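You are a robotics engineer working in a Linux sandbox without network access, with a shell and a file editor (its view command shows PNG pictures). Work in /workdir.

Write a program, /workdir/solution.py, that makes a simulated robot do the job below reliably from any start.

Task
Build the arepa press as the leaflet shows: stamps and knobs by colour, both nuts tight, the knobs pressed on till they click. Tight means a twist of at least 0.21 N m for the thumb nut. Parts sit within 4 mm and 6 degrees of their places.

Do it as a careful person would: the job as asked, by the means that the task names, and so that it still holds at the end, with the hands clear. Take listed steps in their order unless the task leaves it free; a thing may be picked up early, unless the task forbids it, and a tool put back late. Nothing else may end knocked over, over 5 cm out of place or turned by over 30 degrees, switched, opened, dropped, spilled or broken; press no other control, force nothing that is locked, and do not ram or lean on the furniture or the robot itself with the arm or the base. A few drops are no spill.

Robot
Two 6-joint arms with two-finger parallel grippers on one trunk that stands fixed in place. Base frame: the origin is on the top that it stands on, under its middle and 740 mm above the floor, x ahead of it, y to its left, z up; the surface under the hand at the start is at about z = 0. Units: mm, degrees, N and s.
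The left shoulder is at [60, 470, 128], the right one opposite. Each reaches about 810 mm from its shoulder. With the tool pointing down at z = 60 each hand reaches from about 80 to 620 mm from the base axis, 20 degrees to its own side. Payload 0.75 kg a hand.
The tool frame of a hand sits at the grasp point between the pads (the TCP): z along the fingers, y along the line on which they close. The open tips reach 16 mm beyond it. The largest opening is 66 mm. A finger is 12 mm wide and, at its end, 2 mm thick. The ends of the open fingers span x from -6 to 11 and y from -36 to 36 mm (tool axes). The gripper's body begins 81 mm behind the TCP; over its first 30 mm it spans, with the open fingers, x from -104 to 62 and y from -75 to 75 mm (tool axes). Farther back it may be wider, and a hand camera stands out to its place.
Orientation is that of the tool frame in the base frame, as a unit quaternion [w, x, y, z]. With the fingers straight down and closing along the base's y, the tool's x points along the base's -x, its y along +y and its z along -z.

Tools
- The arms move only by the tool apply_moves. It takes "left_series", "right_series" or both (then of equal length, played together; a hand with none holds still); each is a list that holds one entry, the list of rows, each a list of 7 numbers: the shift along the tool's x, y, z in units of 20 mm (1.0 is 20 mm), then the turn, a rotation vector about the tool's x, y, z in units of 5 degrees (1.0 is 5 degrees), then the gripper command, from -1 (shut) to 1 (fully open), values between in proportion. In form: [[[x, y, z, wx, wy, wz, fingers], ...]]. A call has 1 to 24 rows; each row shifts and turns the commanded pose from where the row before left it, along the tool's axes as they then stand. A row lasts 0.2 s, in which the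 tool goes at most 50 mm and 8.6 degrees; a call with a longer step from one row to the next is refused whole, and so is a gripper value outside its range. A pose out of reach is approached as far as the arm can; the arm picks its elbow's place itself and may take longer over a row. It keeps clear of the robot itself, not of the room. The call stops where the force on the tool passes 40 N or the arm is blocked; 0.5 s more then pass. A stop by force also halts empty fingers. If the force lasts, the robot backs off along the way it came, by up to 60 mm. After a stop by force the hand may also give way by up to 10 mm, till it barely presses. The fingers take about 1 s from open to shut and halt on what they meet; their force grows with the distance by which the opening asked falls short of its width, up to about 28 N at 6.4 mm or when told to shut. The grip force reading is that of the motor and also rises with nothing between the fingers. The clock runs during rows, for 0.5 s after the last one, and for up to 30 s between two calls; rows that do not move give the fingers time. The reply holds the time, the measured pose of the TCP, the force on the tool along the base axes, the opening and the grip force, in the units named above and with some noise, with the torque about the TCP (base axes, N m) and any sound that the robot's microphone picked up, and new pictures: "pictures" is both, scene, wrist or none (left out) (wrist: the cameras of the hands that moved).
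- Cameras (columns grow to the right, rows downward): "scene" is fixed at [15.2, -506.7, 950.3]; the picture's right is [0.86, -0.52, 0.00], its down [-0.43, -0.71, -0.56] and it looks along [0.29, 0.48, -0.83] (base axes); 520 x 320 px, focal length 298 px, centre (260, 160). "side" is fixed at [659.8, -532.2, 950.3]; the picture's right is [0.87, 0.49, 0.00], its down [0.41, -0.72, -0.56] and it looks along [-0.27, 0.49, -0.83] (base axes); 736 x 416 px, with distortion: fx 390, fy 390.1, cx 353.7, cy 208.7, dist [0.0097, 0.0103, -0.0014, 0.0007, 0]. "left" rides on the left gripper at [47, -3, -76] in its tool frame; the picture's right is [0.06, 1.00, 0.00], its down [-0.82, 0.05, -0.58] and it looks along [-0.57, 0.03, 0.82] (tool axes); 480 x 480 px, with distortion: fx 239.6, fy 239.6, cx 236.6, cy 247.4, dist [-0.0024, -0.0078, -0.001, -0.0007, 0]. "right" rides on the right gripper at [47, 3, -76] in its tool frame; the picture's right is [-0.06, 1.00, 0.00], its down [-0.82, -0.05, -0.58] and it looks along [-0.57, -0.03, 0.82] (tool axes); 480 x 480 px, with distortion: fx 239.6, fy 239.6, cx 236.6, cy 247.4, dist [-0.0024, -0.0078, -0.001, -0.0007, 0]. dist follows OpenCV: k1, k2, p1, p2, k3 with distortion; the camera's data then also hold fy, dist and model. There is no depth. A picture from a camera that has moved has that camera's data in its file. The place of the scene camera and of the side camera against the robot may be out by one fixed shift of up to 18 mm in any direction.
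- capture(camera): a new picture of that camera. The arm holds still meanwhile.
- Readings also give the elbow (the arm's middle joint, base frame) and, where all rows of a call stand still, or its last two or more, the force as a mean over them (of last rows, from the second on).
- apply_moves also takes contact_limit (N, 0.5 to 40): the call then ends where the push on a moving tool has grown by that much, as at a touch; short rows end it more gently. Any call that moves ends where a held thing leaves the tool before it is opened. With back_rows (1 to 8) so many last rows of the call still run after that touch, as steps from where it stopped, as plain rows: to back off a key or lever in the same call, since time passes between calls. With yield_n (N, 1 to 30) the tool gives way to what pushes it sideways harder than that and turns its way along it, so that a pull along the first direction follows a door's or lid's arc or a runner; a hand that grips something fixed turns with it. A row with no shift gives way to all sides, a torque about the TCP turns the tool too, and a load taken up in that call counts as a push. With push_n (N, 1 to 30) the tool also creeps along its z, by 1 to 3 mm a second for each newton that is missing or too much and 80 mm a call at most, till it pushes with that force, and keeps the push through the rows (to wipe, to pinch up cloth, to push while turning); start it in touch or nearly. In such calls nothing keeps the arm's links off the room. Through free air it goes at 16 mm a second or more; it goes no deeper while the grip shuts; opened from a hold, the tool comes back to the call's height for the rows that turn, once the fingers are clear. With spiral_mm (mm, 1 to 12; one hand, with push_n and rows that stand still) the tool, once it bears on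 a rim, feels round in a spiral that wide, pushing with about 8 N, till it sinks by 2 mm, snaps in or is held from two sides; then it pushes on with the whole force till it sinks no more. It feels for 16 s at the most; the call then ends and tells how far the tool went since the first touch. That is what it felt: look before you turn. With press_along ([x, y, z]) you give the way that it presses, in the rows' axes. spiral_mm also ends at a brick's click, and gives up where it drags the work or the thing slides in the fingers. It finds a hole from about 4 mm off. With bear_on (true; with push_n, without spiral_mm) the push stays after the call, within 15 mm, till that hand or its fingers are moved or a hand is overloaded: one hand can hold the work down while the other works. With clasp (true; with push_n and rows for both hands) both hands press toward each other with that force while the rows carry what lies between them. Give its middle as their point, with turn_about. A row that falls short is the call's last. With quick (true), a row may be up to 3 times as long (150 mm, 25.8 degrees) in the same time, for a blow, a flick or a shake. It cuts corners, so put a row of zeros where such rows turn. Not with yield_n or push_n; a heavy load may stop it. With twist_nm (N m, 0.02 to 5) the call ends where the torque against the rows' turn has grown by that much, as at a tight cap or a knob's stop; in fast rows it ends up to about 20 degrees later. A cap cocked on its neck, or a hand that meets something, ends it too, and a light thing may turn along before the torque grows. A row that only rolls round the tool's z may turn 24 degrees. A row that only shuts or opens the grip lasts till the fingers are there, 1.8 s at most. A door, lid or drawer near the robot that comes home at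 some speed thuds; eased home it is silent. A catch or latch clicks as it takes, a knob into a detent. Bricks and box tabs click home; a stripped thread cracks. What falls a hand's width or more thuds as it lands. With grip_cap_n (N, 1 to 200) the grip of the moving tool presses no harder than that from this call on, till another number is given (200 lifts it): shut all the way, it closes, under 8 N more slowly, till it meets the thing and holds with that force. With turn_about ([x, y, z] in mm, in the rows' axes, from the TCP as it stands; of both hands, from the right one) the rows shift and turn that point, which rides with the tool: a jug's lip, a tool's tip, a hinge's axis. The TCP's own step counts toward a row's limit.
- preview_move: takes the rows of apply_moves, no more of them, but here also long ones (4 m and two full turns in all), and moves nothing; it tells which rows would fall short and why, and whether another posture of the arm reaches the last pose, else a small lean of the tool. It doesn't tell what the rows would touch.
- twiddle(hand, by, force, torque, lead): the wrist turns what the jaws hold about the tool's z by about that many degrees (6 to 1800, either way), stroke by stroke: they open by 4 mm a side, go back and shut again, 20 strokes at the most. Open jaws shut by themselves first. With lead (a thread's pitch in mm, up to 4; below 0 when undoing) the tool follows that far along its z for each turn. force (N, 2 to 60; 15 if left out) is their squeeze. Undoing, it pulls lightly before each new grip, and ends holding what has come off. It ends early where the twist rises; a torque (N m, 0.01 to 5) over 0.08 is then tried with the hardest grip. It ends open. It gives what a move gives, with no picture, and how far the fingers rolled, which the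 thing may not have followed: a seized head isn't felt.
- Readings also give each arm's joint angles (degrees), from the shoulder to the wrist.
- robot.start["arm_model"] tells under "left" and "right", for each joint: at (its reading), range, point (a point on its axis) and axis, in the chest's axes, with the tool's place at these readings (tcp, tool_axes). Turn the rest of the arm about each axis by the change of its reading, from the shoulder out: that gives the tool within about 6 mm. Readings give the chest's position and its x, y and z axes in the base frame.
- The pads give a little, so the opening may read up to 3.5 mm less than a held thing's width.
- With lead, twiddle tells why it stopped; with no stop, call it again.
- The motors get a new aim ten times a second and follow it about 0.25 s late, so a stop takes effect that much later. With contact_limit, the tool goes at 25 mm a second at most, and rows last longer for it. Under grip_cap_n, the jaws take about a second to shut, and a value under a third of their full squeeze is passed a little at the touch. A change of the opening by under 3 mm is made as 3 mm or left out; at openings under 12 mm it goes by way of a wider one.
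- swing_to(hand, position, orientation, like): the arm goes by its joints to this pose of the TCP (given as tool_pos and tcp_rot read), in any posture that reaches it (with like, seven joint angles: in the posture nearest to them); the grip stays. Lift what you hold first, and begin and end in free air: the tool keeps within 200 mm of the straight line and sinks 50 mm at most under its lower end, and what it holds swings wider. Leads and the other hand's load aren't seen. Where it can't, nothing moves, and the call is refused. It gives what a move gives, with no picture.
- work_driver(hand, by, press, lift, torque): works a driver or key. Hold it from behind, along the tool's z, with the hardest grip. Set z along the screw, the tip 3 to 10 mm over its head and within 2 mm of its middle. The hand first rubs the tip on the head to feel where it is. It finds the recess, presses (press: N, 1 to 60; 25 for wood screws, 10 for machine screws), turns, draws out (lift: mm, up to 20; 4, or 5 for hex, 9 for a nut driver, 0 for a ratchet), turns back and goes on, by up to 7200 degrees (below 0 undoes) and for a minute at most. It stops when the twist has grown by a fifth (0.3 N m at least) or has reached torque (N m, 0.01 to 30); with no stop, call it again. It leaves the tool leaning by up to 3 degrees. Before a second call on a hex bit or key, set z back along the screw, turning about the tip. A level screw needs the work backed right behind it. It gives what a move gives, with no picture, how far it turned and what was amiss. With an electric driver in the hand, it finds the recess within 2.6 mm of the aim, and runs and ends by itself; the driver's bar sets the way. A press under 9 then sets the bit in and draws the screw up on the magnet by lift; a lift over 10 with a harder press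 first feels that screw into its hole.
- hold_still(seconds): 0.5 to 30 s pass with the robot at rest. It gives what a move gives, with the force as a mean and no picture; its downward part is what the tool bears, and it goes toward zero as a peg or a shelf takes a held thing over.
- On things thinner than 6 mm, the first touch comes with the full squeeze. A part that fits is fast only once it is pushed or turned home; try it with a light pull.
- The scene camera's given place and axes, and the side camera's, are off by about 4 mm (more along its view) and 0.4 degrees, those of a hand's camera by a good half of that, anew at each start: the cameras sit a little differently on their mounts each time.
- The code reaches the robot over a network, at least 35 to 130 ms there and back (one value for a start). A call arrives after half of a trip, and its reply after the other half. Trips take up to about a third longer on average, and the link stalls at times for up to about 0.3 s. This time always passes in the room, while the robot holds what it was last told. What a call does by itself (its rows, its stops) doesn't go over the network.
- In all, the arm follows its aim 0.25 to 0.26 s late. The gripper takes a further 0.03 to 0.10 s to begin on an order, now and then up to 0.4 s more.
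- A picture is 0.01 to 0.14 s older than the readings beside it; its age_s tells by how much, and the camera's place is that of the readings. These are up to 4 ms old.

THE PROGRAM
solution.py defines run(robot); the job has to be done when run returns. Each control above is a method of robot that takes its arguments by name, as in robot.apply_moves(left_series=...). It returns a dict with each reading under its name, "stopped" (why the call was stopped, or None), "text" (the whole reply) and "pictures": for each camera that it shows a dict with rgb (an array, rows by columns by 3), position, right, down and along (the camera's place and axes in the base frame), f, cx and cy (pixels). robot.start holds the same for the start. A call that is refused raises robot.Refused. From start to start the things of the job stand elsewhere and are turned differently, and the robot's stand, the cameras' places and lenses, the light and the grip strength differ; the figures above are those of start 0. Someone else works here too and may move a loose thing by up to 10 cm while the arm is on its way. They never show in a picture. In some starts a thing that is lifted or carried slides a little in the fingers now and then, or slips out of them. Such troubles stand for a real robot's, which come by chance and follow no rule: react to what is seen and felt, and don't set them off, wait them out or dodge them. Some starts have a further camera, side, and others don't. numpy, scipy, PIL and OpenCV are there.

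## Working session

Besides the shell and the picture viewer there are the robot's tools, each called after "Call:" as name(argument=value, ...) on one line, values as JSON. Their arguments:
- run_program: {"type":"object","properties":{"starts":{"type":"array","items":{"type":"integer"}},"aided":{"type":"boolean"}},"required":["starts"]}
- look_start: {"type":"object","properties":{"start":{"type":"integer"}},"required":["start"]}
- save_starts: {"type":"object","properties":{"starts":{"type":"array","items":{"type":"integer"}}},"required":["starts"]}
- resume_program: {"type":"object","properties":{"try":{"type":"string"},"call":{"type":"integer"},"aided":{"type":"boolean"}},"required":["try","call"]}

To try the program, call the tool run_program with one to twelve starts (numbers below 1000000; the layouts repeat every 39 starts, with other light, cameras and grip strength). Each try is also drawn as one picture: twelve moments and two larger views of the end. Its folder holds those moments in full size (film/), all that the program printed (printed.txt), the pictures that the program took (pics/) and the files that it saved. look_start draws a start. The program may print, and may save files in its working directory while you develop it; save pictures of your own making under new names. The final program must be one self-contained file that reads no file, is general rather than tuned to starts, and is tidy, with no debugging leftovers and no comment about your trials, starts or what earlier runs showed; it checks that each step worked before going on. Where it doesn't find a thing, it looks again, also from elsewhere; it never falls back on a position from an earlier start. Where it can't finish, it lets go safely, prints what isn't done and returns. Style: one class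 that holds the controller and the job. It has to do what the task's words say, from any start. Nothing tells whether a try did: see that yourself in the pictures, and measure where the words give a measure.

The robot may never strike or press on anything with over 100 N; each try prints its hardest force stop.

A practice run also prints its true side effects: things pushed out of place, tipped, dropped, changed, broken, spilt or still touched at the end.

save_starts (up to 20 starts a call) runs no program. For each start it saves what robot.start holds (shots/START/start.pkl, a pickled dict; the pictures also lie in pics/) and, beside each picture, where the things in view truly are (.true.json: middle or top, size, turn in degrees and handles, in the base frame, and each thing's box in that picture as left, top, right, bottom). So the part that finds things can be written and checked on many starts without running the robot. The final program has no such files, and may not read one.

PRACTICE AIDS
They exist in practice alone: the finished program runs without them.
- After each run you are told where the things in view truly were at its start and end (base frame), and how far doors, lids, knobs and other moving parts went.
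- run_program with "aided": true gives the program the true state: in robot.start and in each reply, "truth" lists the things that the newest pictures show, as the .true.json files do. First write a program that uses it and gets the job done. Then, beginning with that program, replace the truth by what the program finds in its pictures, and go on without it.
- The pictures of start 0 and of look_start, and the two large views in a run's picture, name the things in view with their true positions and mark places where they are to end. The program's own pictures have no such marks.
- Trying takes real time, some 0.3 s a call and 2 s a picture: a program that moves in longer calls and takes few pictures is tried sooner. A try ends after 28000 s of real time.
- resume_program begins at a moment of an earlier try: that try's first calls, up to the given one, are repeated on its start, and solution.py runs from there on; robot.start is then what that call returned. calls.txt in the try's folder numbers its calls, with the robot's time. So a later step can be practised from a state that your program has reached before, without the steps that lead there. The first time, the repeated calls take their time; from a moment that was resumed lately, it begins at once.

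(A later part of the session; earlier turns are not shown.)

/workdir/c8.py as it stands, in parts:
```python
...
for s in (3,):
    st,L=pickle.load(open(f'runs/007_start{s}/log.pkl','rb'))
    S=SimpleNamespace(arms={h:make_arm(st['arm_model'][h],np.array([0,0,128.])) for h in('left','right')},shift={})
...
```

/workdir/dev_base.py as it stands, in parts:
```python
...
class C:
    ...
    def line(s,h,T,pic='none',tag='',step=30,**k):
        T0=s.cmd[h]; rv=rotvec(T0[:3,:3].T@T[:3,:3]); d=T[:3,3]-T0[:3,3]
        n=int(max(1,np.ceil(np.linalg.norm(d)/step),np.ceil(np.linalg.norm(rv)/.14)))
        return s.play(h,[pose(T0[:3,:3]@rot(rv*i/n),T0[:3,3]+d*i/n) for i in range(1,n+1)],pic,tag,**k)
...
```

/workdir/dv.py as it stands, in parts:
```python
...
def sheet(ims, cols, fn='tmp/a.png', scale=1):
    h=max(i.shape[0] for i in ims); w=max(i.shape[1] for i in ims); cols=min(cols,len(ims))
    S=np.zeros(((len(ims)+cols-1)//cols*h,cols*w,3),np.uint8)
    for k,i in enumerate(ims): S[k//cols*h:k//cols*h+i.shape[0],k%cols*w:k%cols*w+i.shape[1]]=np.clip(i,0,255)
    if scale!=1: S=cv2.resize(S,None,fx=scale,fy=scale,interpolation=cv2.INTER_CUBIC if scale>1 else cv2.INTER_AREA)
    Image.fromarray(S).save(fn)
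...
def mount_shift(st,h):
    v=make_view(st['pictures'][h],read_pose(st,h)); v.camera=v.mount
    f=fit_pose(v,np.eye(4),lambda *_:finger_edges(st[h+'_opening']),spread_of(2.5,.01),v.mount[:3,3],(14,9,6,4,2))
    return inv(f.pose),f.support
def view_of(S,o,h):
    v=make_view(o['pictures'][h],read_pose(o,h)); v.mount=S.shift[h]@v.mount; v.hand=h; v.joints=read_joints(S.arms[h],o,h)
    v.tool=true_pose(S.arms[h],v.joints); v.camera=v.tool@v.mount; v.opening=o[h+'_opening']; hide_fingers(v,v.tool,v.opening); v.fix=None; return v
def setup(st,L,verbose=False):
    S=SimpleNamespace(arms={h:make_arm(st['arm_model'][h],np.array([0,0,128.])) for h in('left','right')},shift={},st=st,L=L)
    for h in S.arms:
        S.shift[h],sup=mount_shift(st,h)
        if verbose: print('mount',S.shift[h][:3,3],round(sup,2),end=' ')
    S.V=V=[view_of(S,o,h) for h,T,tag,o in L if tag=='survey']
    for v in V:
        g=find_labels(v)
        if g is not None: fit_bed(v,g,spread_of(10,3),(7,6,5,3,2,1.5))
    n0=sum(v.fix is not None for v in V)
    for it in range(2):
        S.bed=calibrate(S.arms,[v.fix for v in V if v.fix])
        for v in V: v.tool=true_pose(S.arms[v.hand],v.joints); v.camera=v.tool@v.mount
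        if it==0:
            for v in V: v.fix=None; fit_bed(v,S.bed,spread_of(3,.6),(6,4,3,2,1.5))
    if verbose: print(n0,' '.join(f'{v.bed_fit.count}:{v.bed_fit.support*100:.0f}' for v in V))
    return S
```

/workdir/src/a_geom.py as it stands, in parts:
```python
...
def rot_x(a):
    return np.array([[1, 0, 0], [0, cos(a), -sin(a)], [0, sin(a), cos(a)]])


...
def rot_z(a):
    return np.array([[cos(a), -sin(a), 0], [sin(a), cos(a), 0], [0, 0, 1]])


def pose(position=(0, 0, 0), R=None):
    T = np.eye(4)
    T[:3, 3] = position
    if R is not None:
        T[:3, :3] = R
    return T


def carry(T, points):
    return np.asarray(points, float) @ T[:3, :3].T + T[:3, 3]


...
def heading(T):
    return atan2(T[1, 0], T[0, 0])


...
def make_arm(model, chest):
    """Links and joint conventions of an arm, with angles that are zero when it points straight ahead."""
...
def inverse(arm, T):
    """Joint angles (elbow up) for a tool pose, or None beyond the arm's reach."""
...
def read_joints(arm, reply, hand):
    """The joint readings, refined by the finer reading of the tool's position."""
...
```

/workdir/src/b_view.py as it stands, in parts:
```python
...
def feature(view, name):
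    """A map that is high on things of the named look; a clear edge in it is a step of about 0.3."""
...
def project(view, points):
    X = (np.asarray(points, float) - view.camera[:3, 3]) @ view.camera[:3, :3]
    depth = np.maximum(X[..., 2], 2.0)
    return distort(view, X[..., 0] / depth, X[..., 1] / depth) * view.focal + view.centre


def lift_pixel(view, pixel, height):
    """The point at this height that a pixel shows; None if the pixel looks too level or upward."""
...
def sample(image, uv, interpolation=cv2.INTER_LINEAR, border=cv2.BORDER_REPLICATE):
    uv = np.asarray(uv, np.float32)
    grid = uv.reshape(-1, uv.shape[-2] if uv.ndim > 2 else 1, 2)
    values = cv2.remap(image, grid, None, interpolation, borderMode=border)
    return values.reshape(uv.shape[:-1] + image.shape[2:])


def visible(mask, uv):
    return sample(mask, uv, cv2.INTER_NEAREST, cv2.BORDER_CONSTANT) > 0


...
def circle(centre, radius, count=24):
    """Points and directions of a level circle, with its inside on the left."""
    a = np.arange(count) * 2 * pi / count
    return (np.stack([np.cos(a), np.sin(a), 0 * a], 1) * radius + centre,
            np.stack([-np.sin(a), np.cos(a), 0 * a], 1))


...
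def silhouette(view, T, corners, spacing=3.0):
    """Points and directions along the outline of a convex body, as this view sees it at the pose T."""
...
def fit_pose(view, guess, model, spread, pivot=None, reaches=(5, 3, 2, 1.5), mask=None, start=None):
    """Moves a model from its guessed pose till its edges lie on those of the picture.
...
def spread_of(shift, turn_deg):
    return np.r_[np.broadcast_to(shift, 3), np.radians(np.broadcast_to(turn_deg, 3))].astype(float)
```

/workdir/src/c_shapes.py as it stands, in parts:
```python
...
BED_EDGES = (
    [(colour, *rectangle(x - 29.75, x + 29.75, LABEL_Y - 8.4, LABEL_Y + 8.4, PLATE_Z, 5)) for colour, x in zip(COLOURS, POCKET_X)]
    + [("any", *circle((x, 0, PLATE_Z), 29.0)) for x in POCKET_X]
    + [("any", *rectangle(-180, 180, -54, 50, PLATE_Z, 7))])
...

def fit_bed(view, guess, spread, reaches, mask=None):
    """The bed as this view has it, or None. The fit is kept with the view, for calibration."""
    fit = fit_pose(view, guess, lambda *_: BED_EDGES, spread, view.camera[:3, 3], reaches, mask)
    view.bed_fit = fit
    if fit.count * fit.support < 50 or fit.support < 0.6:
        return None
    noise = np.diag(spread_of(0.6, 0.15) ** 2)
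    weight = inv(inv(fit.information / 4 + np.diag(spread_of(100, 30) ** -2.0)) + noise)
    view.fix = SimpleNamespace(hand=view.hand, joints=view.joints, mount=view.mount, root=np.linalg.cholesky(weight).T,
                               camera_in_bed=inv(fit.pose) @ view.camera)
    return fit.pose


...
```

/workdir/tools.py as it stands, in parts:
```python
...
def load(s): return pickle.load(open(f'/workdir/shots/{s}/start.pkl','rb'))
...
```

View /workdir/tmp/a.png

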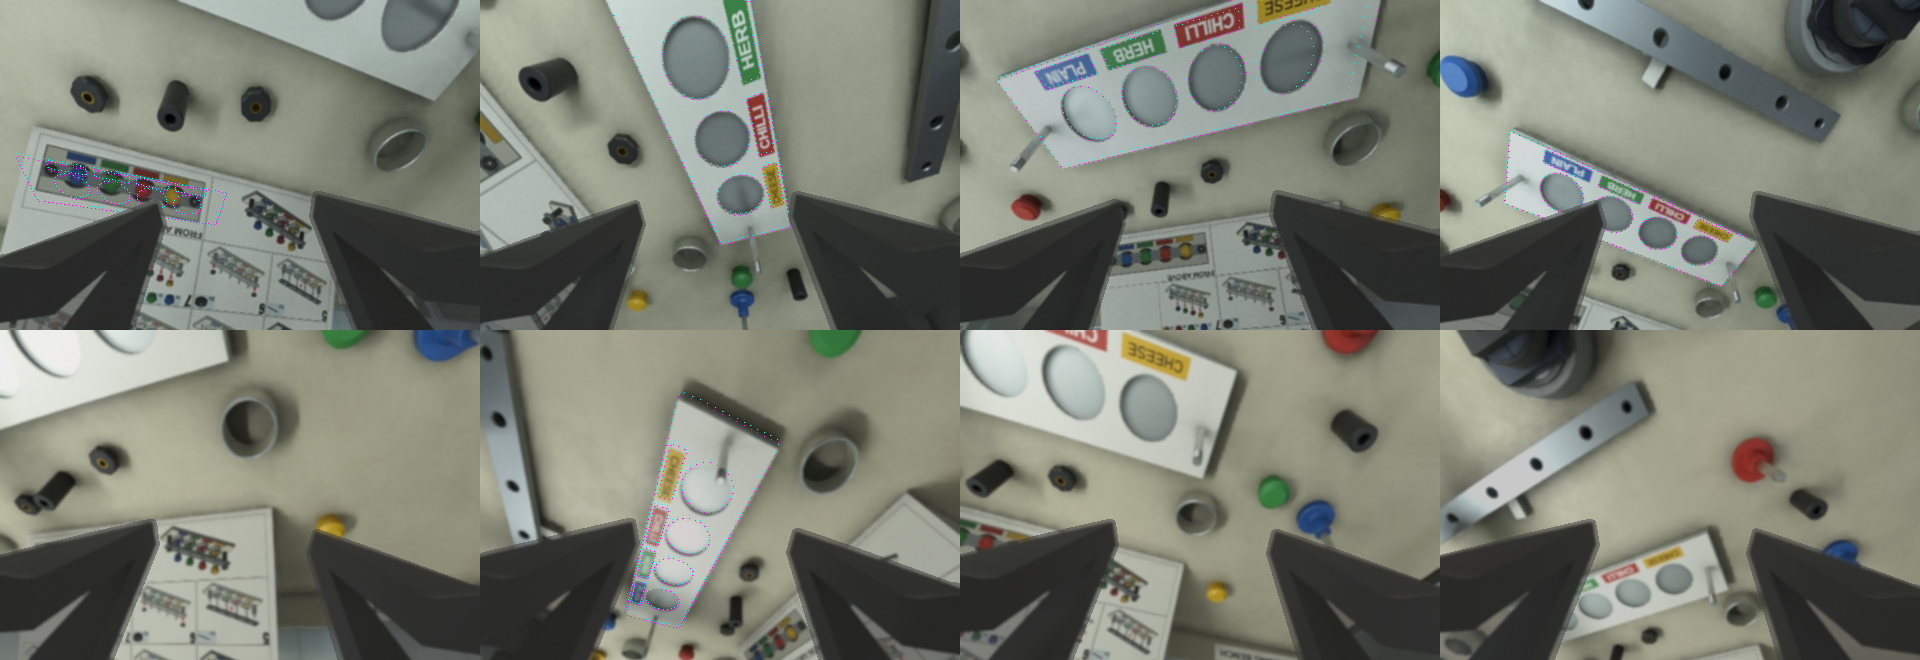

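```bash
cd /workdir; python - <<'E'
p='src/c_shapes.py'; s=open(p).read()
s=s.replace('''    fit = fit_pose(view, guess, lambda *_: BED_EDGES, spread, view.camera[:3, 3], reaches, mask)
''','''    pivot = view.camera[:3, 3]
    rough = fit_pose(view, guess, lambda *_: BED_EDGES[:4], spread, pivot, (reach, reach, 0.6 * reach), mask)
    fit = fit_pose(view, guess, lambda *_: BED_EDGES, spread, pivot, (0.7 * reach, 3, 2, 1.5), mask, rough.pose)
''').replace("def fit_bed(view, guess, spread, reaches, mask=None)","def fit_bed(view, guess, spread, reach, mask=None)")
open(p,'w').write(s)
p='dv.py'; s=open(p).read()
s=s.replace("(7,6,5,3,2,1.5)","8").replace("(6,4,3,2,1.5)","7")
open(p,'w').write(s)
E
cat > c9.py <<'E'
from dv import *
def rings(prof): return np.vstack([circle((0,0,z),r,48)[0] for r,z in prof])
ims=[]
for s,idx in((0,(23,27,31)),(8,(31,39,23))):
    st,L=pickle.load(open(f'runs/007_start{s}/log.pkl','rb')); S=setup(st,L)
    for i in idx:
        h,_,tag,o=L[i]; v=view_of(S,o,h); col=tag.split()[0]
        ts=[t for t in st['truth'] if t['name']==tag]; t=min(ts,key=lambda t:norm(np.array(t['centre'])-v.tool[:3,3]))
        T=pose([*t['centre'][:2],0])
        if 'stamp' in tag: model=lambda v,T:[(col,*silhouette(v,T,rings([(24,0),(24,13)])))]
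        elif 'knob' in tag: model=lambda v,T:[(col,*silhouette(v,T,rings([(16,0),(19,18),(19,25),(12,30)])))]
        else: model=lambda v,T:[('rim',*circle((0,0,27.5),26.8,60))]
        f=fit_pose(v,T,model,spread_of((10,10,1),.3),None,(14,10,6,4,3,2)); print(tag,f.pose[:3,3]-T[:3,3],f.support); T=f.pose
        d=v.camera[:3,3]-T[:3,3]; print('elev',degrees(atan2(d[2]-20,hypot(*d[:2])))); d[2]=0; d/=norm(d); u=np.cross(UP,d); k=8
        H=118 if 'stamp' in tag else 45
        X,Z=np.meshgrid(np.arange(-30,30,1/k),np.arange(H,-18,-1/k)); raw=o['pictures'][h]['rgb']
        im=sample(raw,project(v,T[:3,3]+X[...,None]*u+Z[...,None]*UP),cv2.INTER_CUBIC).copy()
        for z in range(0,H,5): cv2.line(im,(0,(H-z)*k),(20 if z%10==0 else 10,(H-z)*k),(255,0,255)); cv2.circle(im,(240,(H-z)*k),1,(255,0,255)); z%10 or cv2.putText(im,str(z),(22,(H-z)*k+4),0,.4,(255,0,255))
        for x in range(-28,30,4): cv2.line(im,((x+30)*k,0),((x+30)*k,12),(255,0,255))
        ims.append(im)
sheet([ims[1],ims[3],np.vstack([ims[2],ims[4]]),ims[5]],4)
E
python c9.py
```

```text
yellow dough stamp [ 4.6   2.97 -0.54] 0.7272727272727273
elev 44.524529889624795
green dough stamp [ 6.81  4.15 -1.31] 0.6976744186046512
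elev 43.47622104603043
yellow palm knob [-1.83  5.45 -2.74] 0.7692307692307693
elev 29.941112500772512
red dough stamp [ 0.42 -1.37 -1.11] 0.8414634146341463
elev 42.01649169357115
yellow palm knob [-0.13 -3.47 -0.53] 0.7638888888888888
elev 28.253808696882796
mould ring [-2.65 -1.68 -2.45] 1.0
elev 27.88202544151173
```

View /workdir/tmp/a.png

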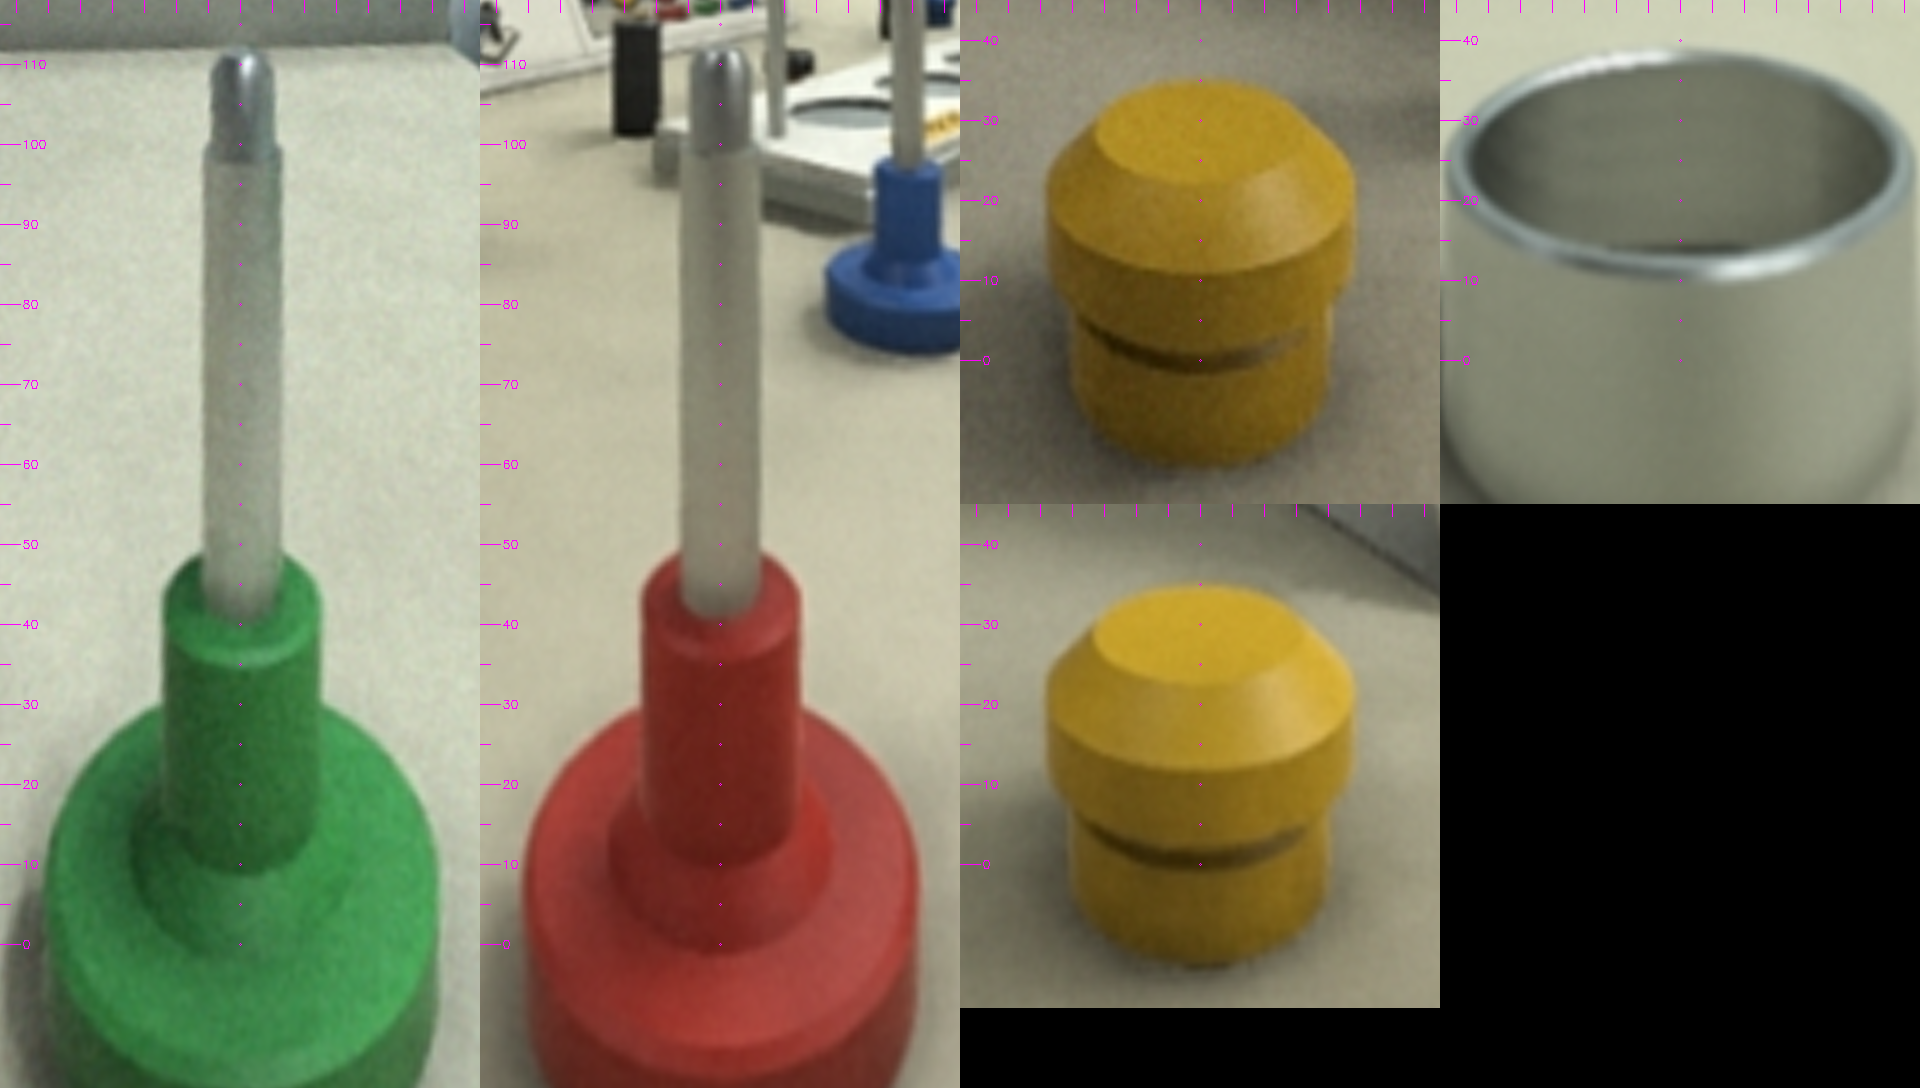

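```bash
cd /workdir; cat > c10.py <<'E'
from dv import *
ims=[];k=.75
for s in range(12):
    st,L=pickle.load(open(f'runs/007_start{s}/log.pkl','rb')); S=setup(st,L)
    X,Y=np.meshgrid(np.arange(-320,320,1/k),np.arange(330,-70,-1/k)); P=carry(S.bed,np.stack([X,Y,0*X],-1))
    best=np.zeros(X.shape); im=np.zeros(X.shape+(3,))
    for v in S.V:
        uv=project(v,P); d=P-v.camera[:3,3]; w=visible(v.free,uv)*(-d[...,2]/norm(d,axis=-1)**3)*(v.hand=='right' and 1.2 or 1); m=w>best; best[m]=w[m]; im[m]=sample(v.rgb,uv)[m]
    im=np.clip(im,0,255).astype(np.uint8)
    for x in range(-300,301,100):
        for y in range(0,301,50): cv2.circle(im,(int((x+320)*k),int((330-y)*k)),1,(255,0,255),-1)
    cv2.putText(im,f'{s} {S.bed[0,3]:.0f} {S.bed[1,3]:.0f} {degrees(heading(S.bed)):.0f}',(3,15),0,.5,(255,0,0),2); ims.append(im)
sheet(ims,4)
E
python c10.py
```

```text
(no output)
```

View /workdir/tmp/a.png

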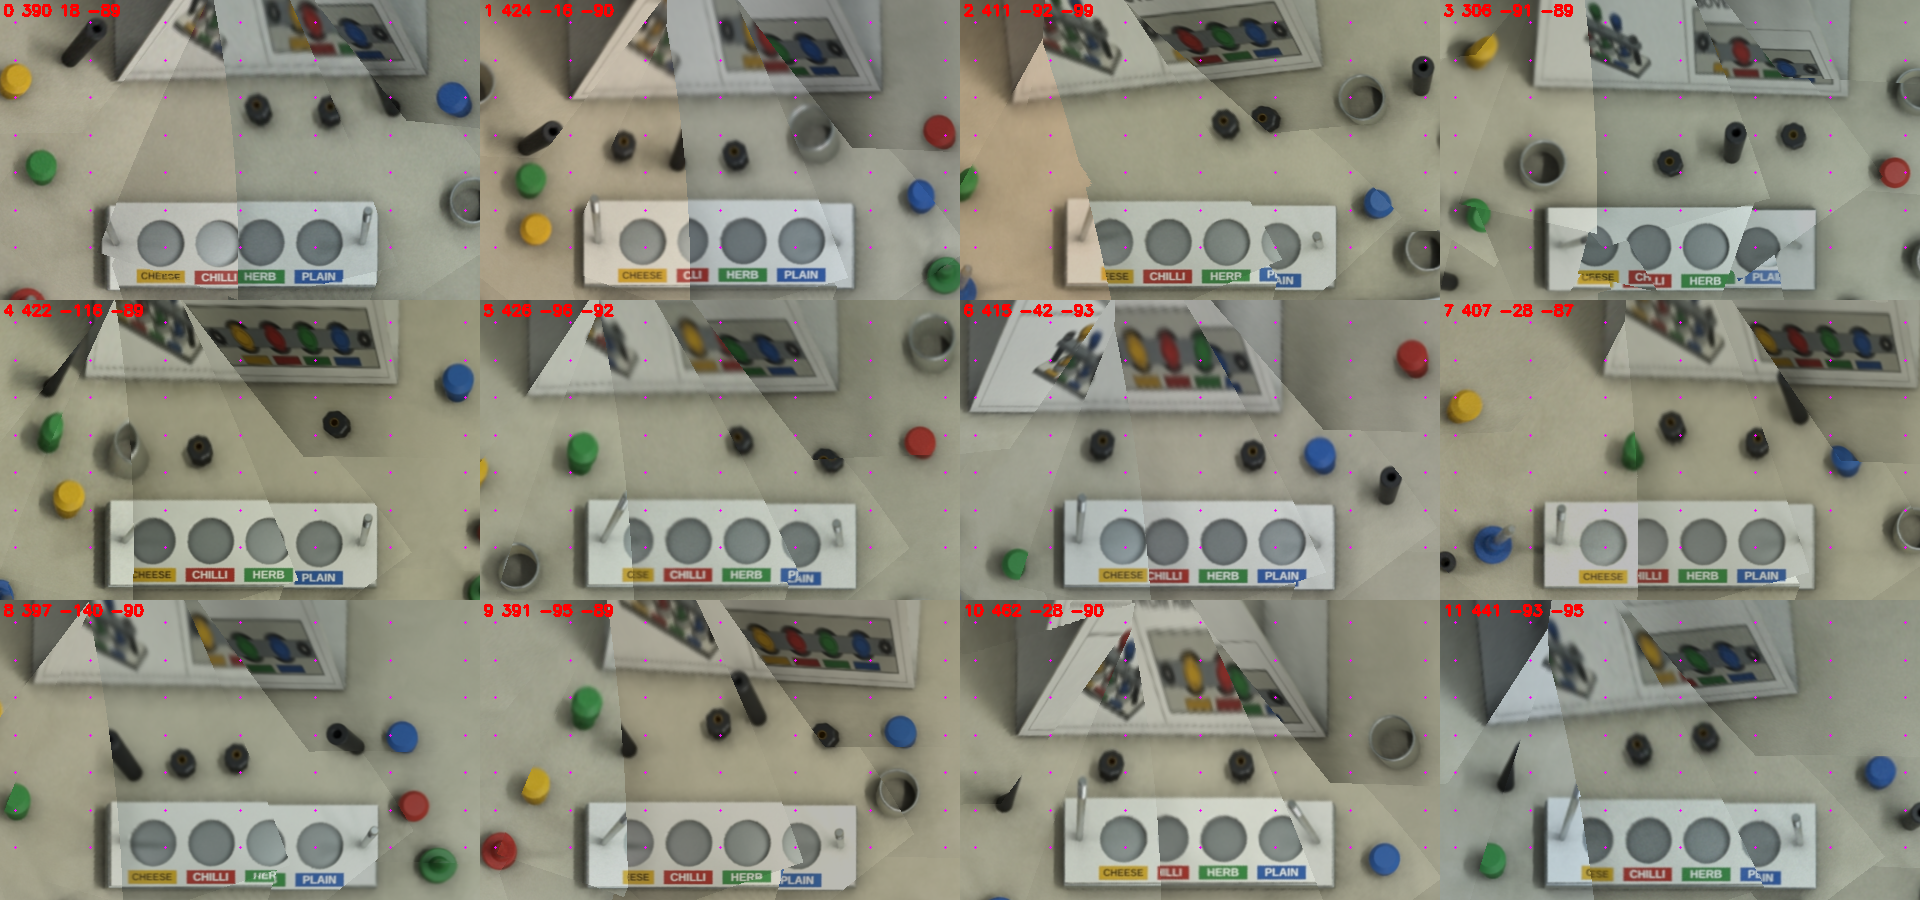

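```bash
cd /workdir; cat > c11.py <<'E'
from dv import *
from scipy.optimize import minimize
s=0
st,L=pickle.load(open(f'runs/007_start{s}/log.pkl','rb')); S=setup(st,L)
def rect(v,x,k=1):
    T=S.bed@pose((x[3],x[0],0),rot_z(radians(x[1]))@rot_x(radians(x[2])))
    X,Y=np.meshgrid(np.arange(-240,240,1/k),np.arange(520,-30,-1/k)); uv=project(v,carry(T,np.stack([X,Y,0*X],-1)))
    return sample(v.rgb,uv),visible(v.free,uv),(abs(X)<190)&(Y>10)&(Y<330)
V=[S.V[i] for i in(4,5,7,14,16,13)]
def cost(x,k):
    R=[rect(v,np.r_[x,42],k) for v in V]; G=[cv2.GaussianBlur(r[0][...,1],(0,0),1)-cv2.GaussianBlur(r[0][...,1],(0,0),4) for r in R]; c=0
    for i,j in itertools.combinations(range(len(V)),2):
        m=cv2.erode((R[i][1]&R[j][1]).astype(np.uint8),np.ones((9,9)))>0; m&=R[i][2]
        if m.sum()>100: c-=np.corrcoef(G[i][m],G[j][m])[0,1]*m.sum()/k/k/1e4
    return c
x=min(([222,1,a] for a in range(45,86,2)),key=lambda x:cost(np.array(x),.25)); print(x)
for k in(.25,.6):
    r=minimize(cost,x,args=(k,),method='Nelder-Mead',options=dict(initial_simplex=np.array(x)+np.vstack([np.zeros(3),np.diag([3,1,2])]),xatol=.1,fatol=.01)); x=r.x; print(x,r.fun)
ims=[]
for v in V[:3]:
    im,m,_=rect(v,np.r_[x,42],1.3); im=np.clip(im*m[...,None],0,255).astype(np.uint8)
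    for a in range(-200,201,50):
        for b in range(0,501,50): cv2.circle(im,(int((a+240)*1.3),int((520-b)*1.3)),2,(255,0,255),-1)
    ims.append(im)
sheet(ims,3)
E
python c11.py
```

```text
[222, 1, 61]
[221.03   1.26  59.92] -107.5313531628024
[220.44   0.89  59.99] -101.19474124035865
```

View /workdir/tmp/a.png

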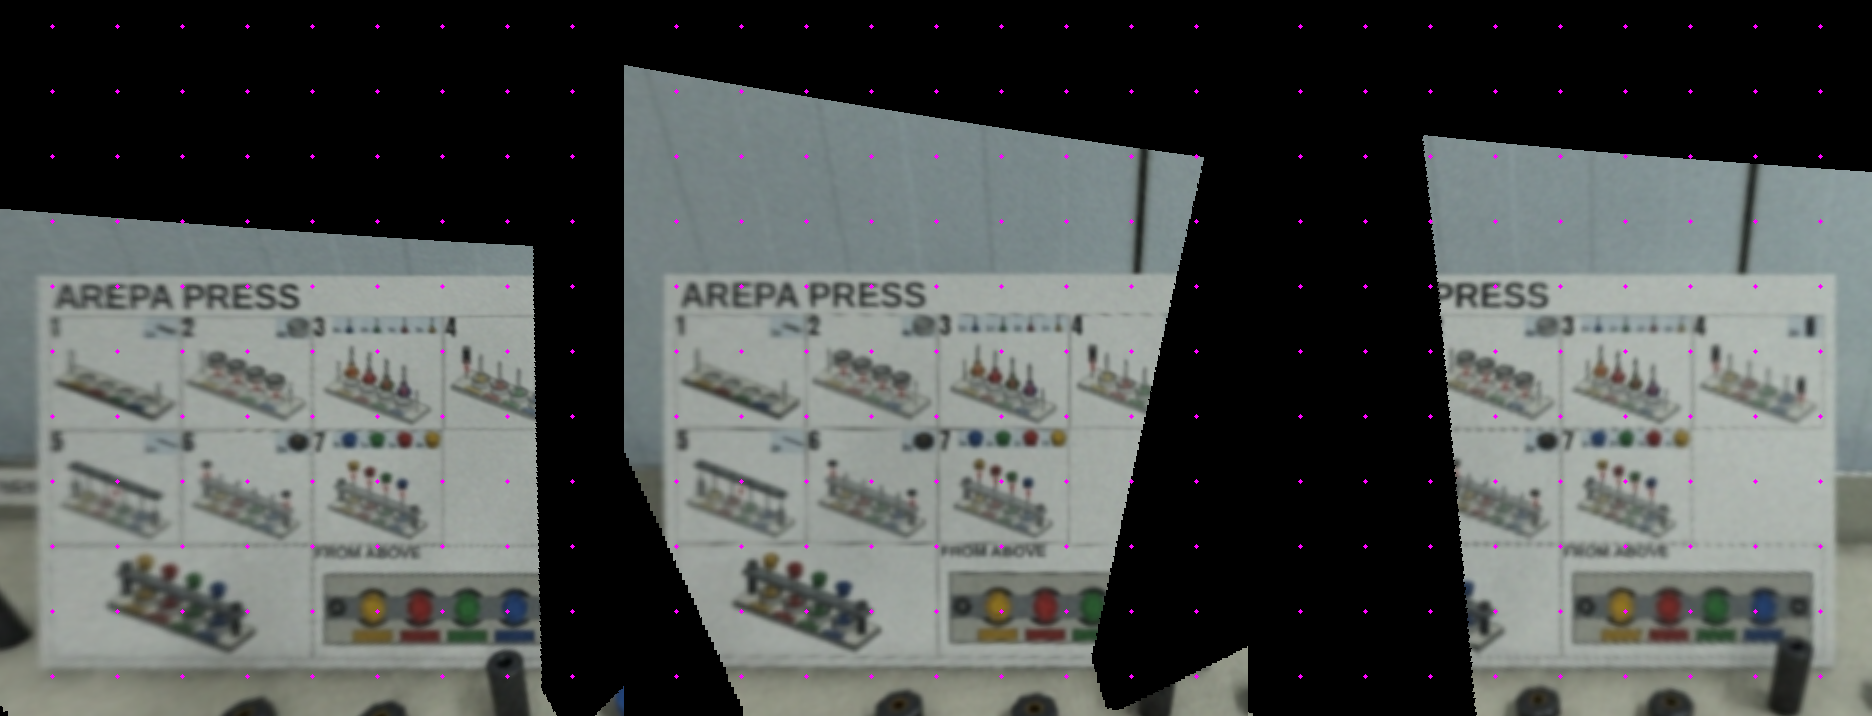

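```bash
cd /workdir; cat > c12.py <<'E'
from dv import *
def rings(prof,n=48): return np.vstack([circle((0,0,z),r,n)[0] for r,z in prof])
def top(v,T,z,w,k):
    X,Y=np.meshgrid(np.arange(-w,w,1/k),np.arange(w,-w,-1/k)); return sample(v.rgb,project(v,carry(T,np.stack([X,Y,z+0*X],-1))),cv2.INTER_CUBIC)
st,L=pickle.load(open(f'runs/007_start3/log.pkl','rb')); S=setup(st,L)
# triangulate brass insert of the nut near bed (-12,112)
for g in((-12,112),(150,148)):
    p=carry(S.bed,[*g,0]); rays=[]
    for v in S.V[:9]:
        u=project(v,p+[0,0,15])
        if not visible(v.free,u[None])[0]: continue
        y=feature(v,'yellow').copy(); m=np.zeros_like(y); cv2.circle(m,tuple(int(a) for a in u),12,1,-1); w=np.maximum(y*m-.15,0)
        if w.sum()<.5: continue
        c=[(w*a).sum()/w.sum() for a in np.meshgrid(np.arange(480),np.arange(480))]; d=lift_pixel(v,c,0)-v.camera[:3,3]; rays.append((v.camera[:3,3],d/norm(d)))
    A=sum(np.eye(3)-np.outer(d,d) for o,d in rays); print(len(rays),np.linalg.solve(A,sum((np.eye(3)-np.outer(d,d))@o for o,d in rays))-p)
st,L=pickle.load(open(f'runs/005_start31/log.pkl','rb'))
N=[(h,o) for h,T,tag,o in L if tag=='nut' and o.get('pictures')]; print(len(N))
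sheet([o['pictures'][h]['rgb'][:330] for h,o in N[-6:]],3,scale=1.3)
E
python c12.py
```

```text
6 [-3.91 -1.58 18.01]
5 [-2.89 -2.21 16.72]
4
```

View /workdir/tmp/a.png

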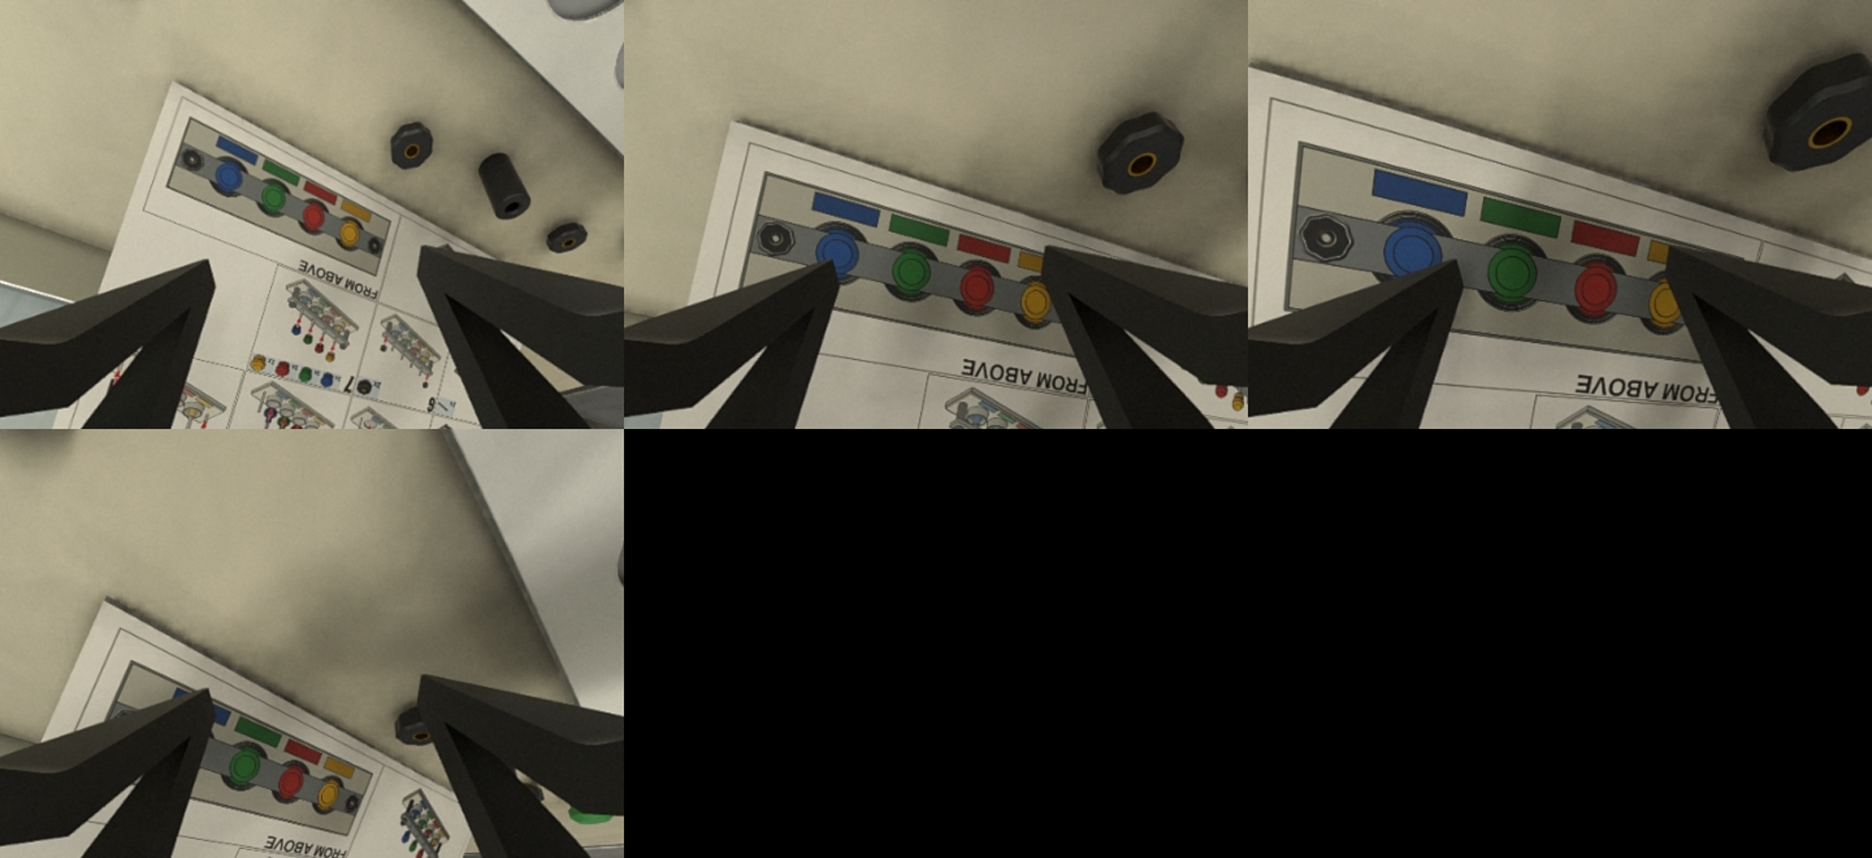

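```bash
cd /workdir; cat >> dv.py <<'E'
def truth_in(S):
    "true things in my frame"
    tr=S.st['truth'][0]; B=pose(tr['centre'],rot_z(radians(tr['yaw'])))@pose((0,2,-52)); D=S.bed@inv(B)
    return [(t['name'],carry(D,t['centre']),t) for t in S.st['truth']]
def top(v,T,z,w,k,img=None):
    X,Y=np.meshgrid(np.arange(-w,w,1/k),np.arange(w,-w,-1/k)); return sample(v.rgb if img is None else img,project(v,carry(T,np.stack([X,Y,z+0*X],-1))),cv2.INTER_CUBIC)
def survey_of(s):
    st,L=pickle.load(open(f'runs/007_start{s}/log.pkl','rb')); return setup(st,L)
E
cat > c13.py <<'E'
from dv import *
ims=[]
for s in range(12):
    S=survey_of(s); row=[]
    for n,p,t in truth_in(S):
        if 'ring' not in n: continue
        T=pose([*p[:2],0]); W=[v for v in S.V if visible(v.free,project(v,carry(T,circle((0,0,28),30)[0]))).all()]
        W.sort(key=lambda v:norm(v.camera[:3,3]-p))
        for v in W[:2]: row.append(top(v,T,27.5,40,1.5))
    row+=[np.zeros((120,120,3))]*(8-len(row)); ims+=row
sheet(ims,16)
E
python c13.py
```

```text
(no output)
```

View /workdir/tmp/a.png

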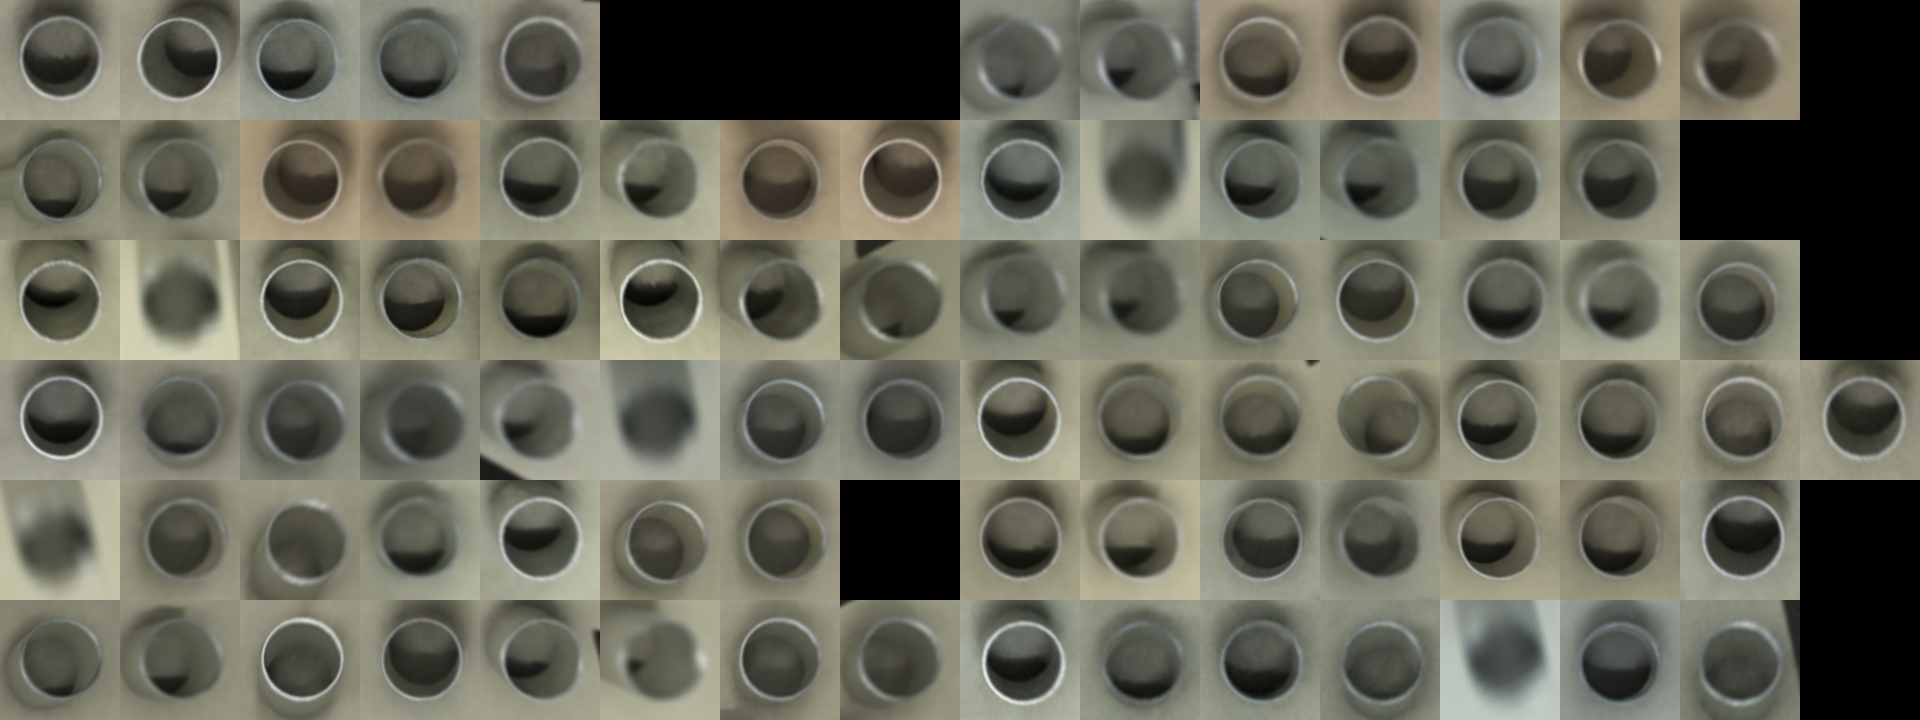

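```bash
cd /workdir; cat > c14.py <<'E'
from dv import *
for s in range(12):
    st,L=pickle.load(open(f'runs/007_start{s}/log.pkl','rb')); out=[]
    for h in('left','right'):
        A=make_arm(st['arm_model'][h],np.array([0,0,128.])); prev=read_joints(A,st,h); D=[];G=[]
        for hh,T,tag,o in L:
            if hh!=h or tag=='fingers': continue
            a=read_joints(A,o,h); D.append(np.degrees(a-prev)); G.append(np.degrees(inverse(A,T)-a)); prev=a
        D=np.array(D);G=np.array(G); r=[]
        for j in range(6):
            p=G[D[:,j]>3,j]; m=G[D[:,j]<-3,j]
            r.append(f'{(p.mean()-m.mean())/2:.2f}/{(p.mean()+m.mean())/2:+.2f}/{np.r_[p-p.mean(),m-m.mean()].std():.2f}' if len(p) and len(m) else '      -        ')
        print(s,h[0],' '.join(r))
E
python c14.py
```

```text
0 l -0.15/-0.06/0.25 0.68/-0.26/0.37 0.46/-0.07/0.65 0.34/-0.42/0.26 0.32/-0.02/0.47 0.05/-0.02/0.37
0 r -0.33/+1.06/0.90 0.56/+0.42/0.40 0.44/-0.46/0.32 0.35/-0.26/0.45 0.19/+0.14/0.33 0.55/+1.16/1.14
1 l -0.08/-0.05/0.21 0.65/-0.14/0.40 0.29/-0.11/0.46 0.24/-0.20/0.25 0.21/-0.13/0.26 0.10/-0.00/0.27
1 r -0.25/+0.51/0.47 0.68/+0.28/0.34 0.13/-0.44/0.26 0.36/-0.32/0.39 0.34/+0.18/0.23 0.09/+0.39/0.60
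2 l -0.23/-0.13/0.34 0.70/+0.05/0.18 0.42/-0.25/0.21 0.33/-0.24/0.36 0.37/-0.03/0.24 0.01/-0.06/0.46
2 r 0.22/-0.64/0.38 0.45/-0.48/0.46 0.30/-0.37/0.44 0.22/+0.99/0.15 0.58/+0.11/0.22 0.18/-0.58/0.38
3 l 0.03/+0.04/0.29 0.54/-0.21/0.43 -0.07/+0.02/0.33 0.31/-0.15/0.25 0.35/-0.20/0.35 0.31/-0.00/0.35
3 r -0.26/+0.54/0.23 0.53/+0.05/0.35 0.35/-0.38/0.24 0.29/-0.34/0.42 0.22/+0.08/0.32 -0.01/+0.39/0.44
4 l -0.14/-0.10/0.39 0.77/-0.00/0.25 0.45/-0.32/0.30 0.28/-0.14/0.31 0.29/-0.04/0.32 -0.03/+0.09/0.43
4 r -0.17/+0.26/0.29 0.81/+0.30/0.26 0.49/-0.42/0.13 0.35/-0.20/0.33 0.26/+0.05/0.28 0.05/+0.11/0.42
5 l -0.21/-0.28/0.30 0.68/-0.18/0.31 0.31/-0.30/0.20 0.29/+0.10/0.35 0.24/+0.03/0.34 0.01/-0.16/0.44
5 r -0.50/+0.58/0.37 0.57/+0.37/0.42 0.29/-0.63/0.33 0.37/-0.16/0.46 0.15/+0.21/0.16 -0.21/+0.26/0.69
6 l -0.07/+0.11/0.24 0.70/-0.48/0.36 0.27/-0.14/0.31 0.25/-0.30/0.28 0.18/+0.00/0.16 0.06/+0.16/0.36
6 r 0.14/-0.40/0.35 0.56/-0.02/0.60 0.68/-0.84/0.57 0.28/+0.80/0.14 0.14/+0.25/0.35 0.18/-0.36/0.37
7 l -0.06/-0.15/0.26 0.72/-0.17/0.38 0.41/-0.11/0.20 0.32/+0.06/0.23 0.27/-0.16/0.16 0.21/-0.10/0.28
7 r 0.11/-0.58/0.36 0.60/-0.43/0.58 0.36/-0.51/0.39 0.17/+0.95/0.11 0.28/+0.14/0.34 0.26/-0.51/0.33
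8 l -0.14/-0.10/0.27 0.76/+0.17/0.38 0.40/-0.28/0.20 0.31/-0.18/0.29 0.37/+0.00/0.26 -0.08/+0.02/0.35
8 r -0.18/+0.49/0.42 0.72/+0.12/0.48 0.52/-0.53/0.29 -1.33/-2.29/4.37 0.45/+0.22/0.24 -0.37/+1.26/3.48
9 l -0.04/-0.24/0.24 0.62/-0.25/0.25 0.22/+0.08/0.16 0.25/+0.19/0.29 0.35/-0.15/0.19 0.10/-0.16/0.32
9 r 0.10/-0.54/0.20 0.66/-0.62/0.63 0.57/-0.44/0.29 0.17/+1.04/0.14 0.21/+0.04/0.28 0.18/-0.58/0.26
10 l -0.33/+0.10/0.32 0.63/-0.10/0.44 0.38/-0.54/0.37 0.32/-0.41/0.23 0.21/+0.25/0.23 -0.08/+0.30/0.54
10 r -0.24/+0.58/0.43 0.66/+0.37/0.32 0.33/-0.45/0.25 0.31/-0.32/0.36 0.27/+0.09/0.24 -0.01/+0.55/0.57
11 l -0.16/+0.04/0.26 0.73/-0.24/0.39 0.39/-0.11/0.21 0.31/-0.42/0.26 0.32/-0.06/0.19 0.01/+0.17/0.34
11 r 0.16/-0.68/0.30 0.62/-0.51/0.60 0.46/-0.38/0.18 0.24/+0.97/0.11 0.31/+0.03/0.10 0.25/-0.70/0.23
```

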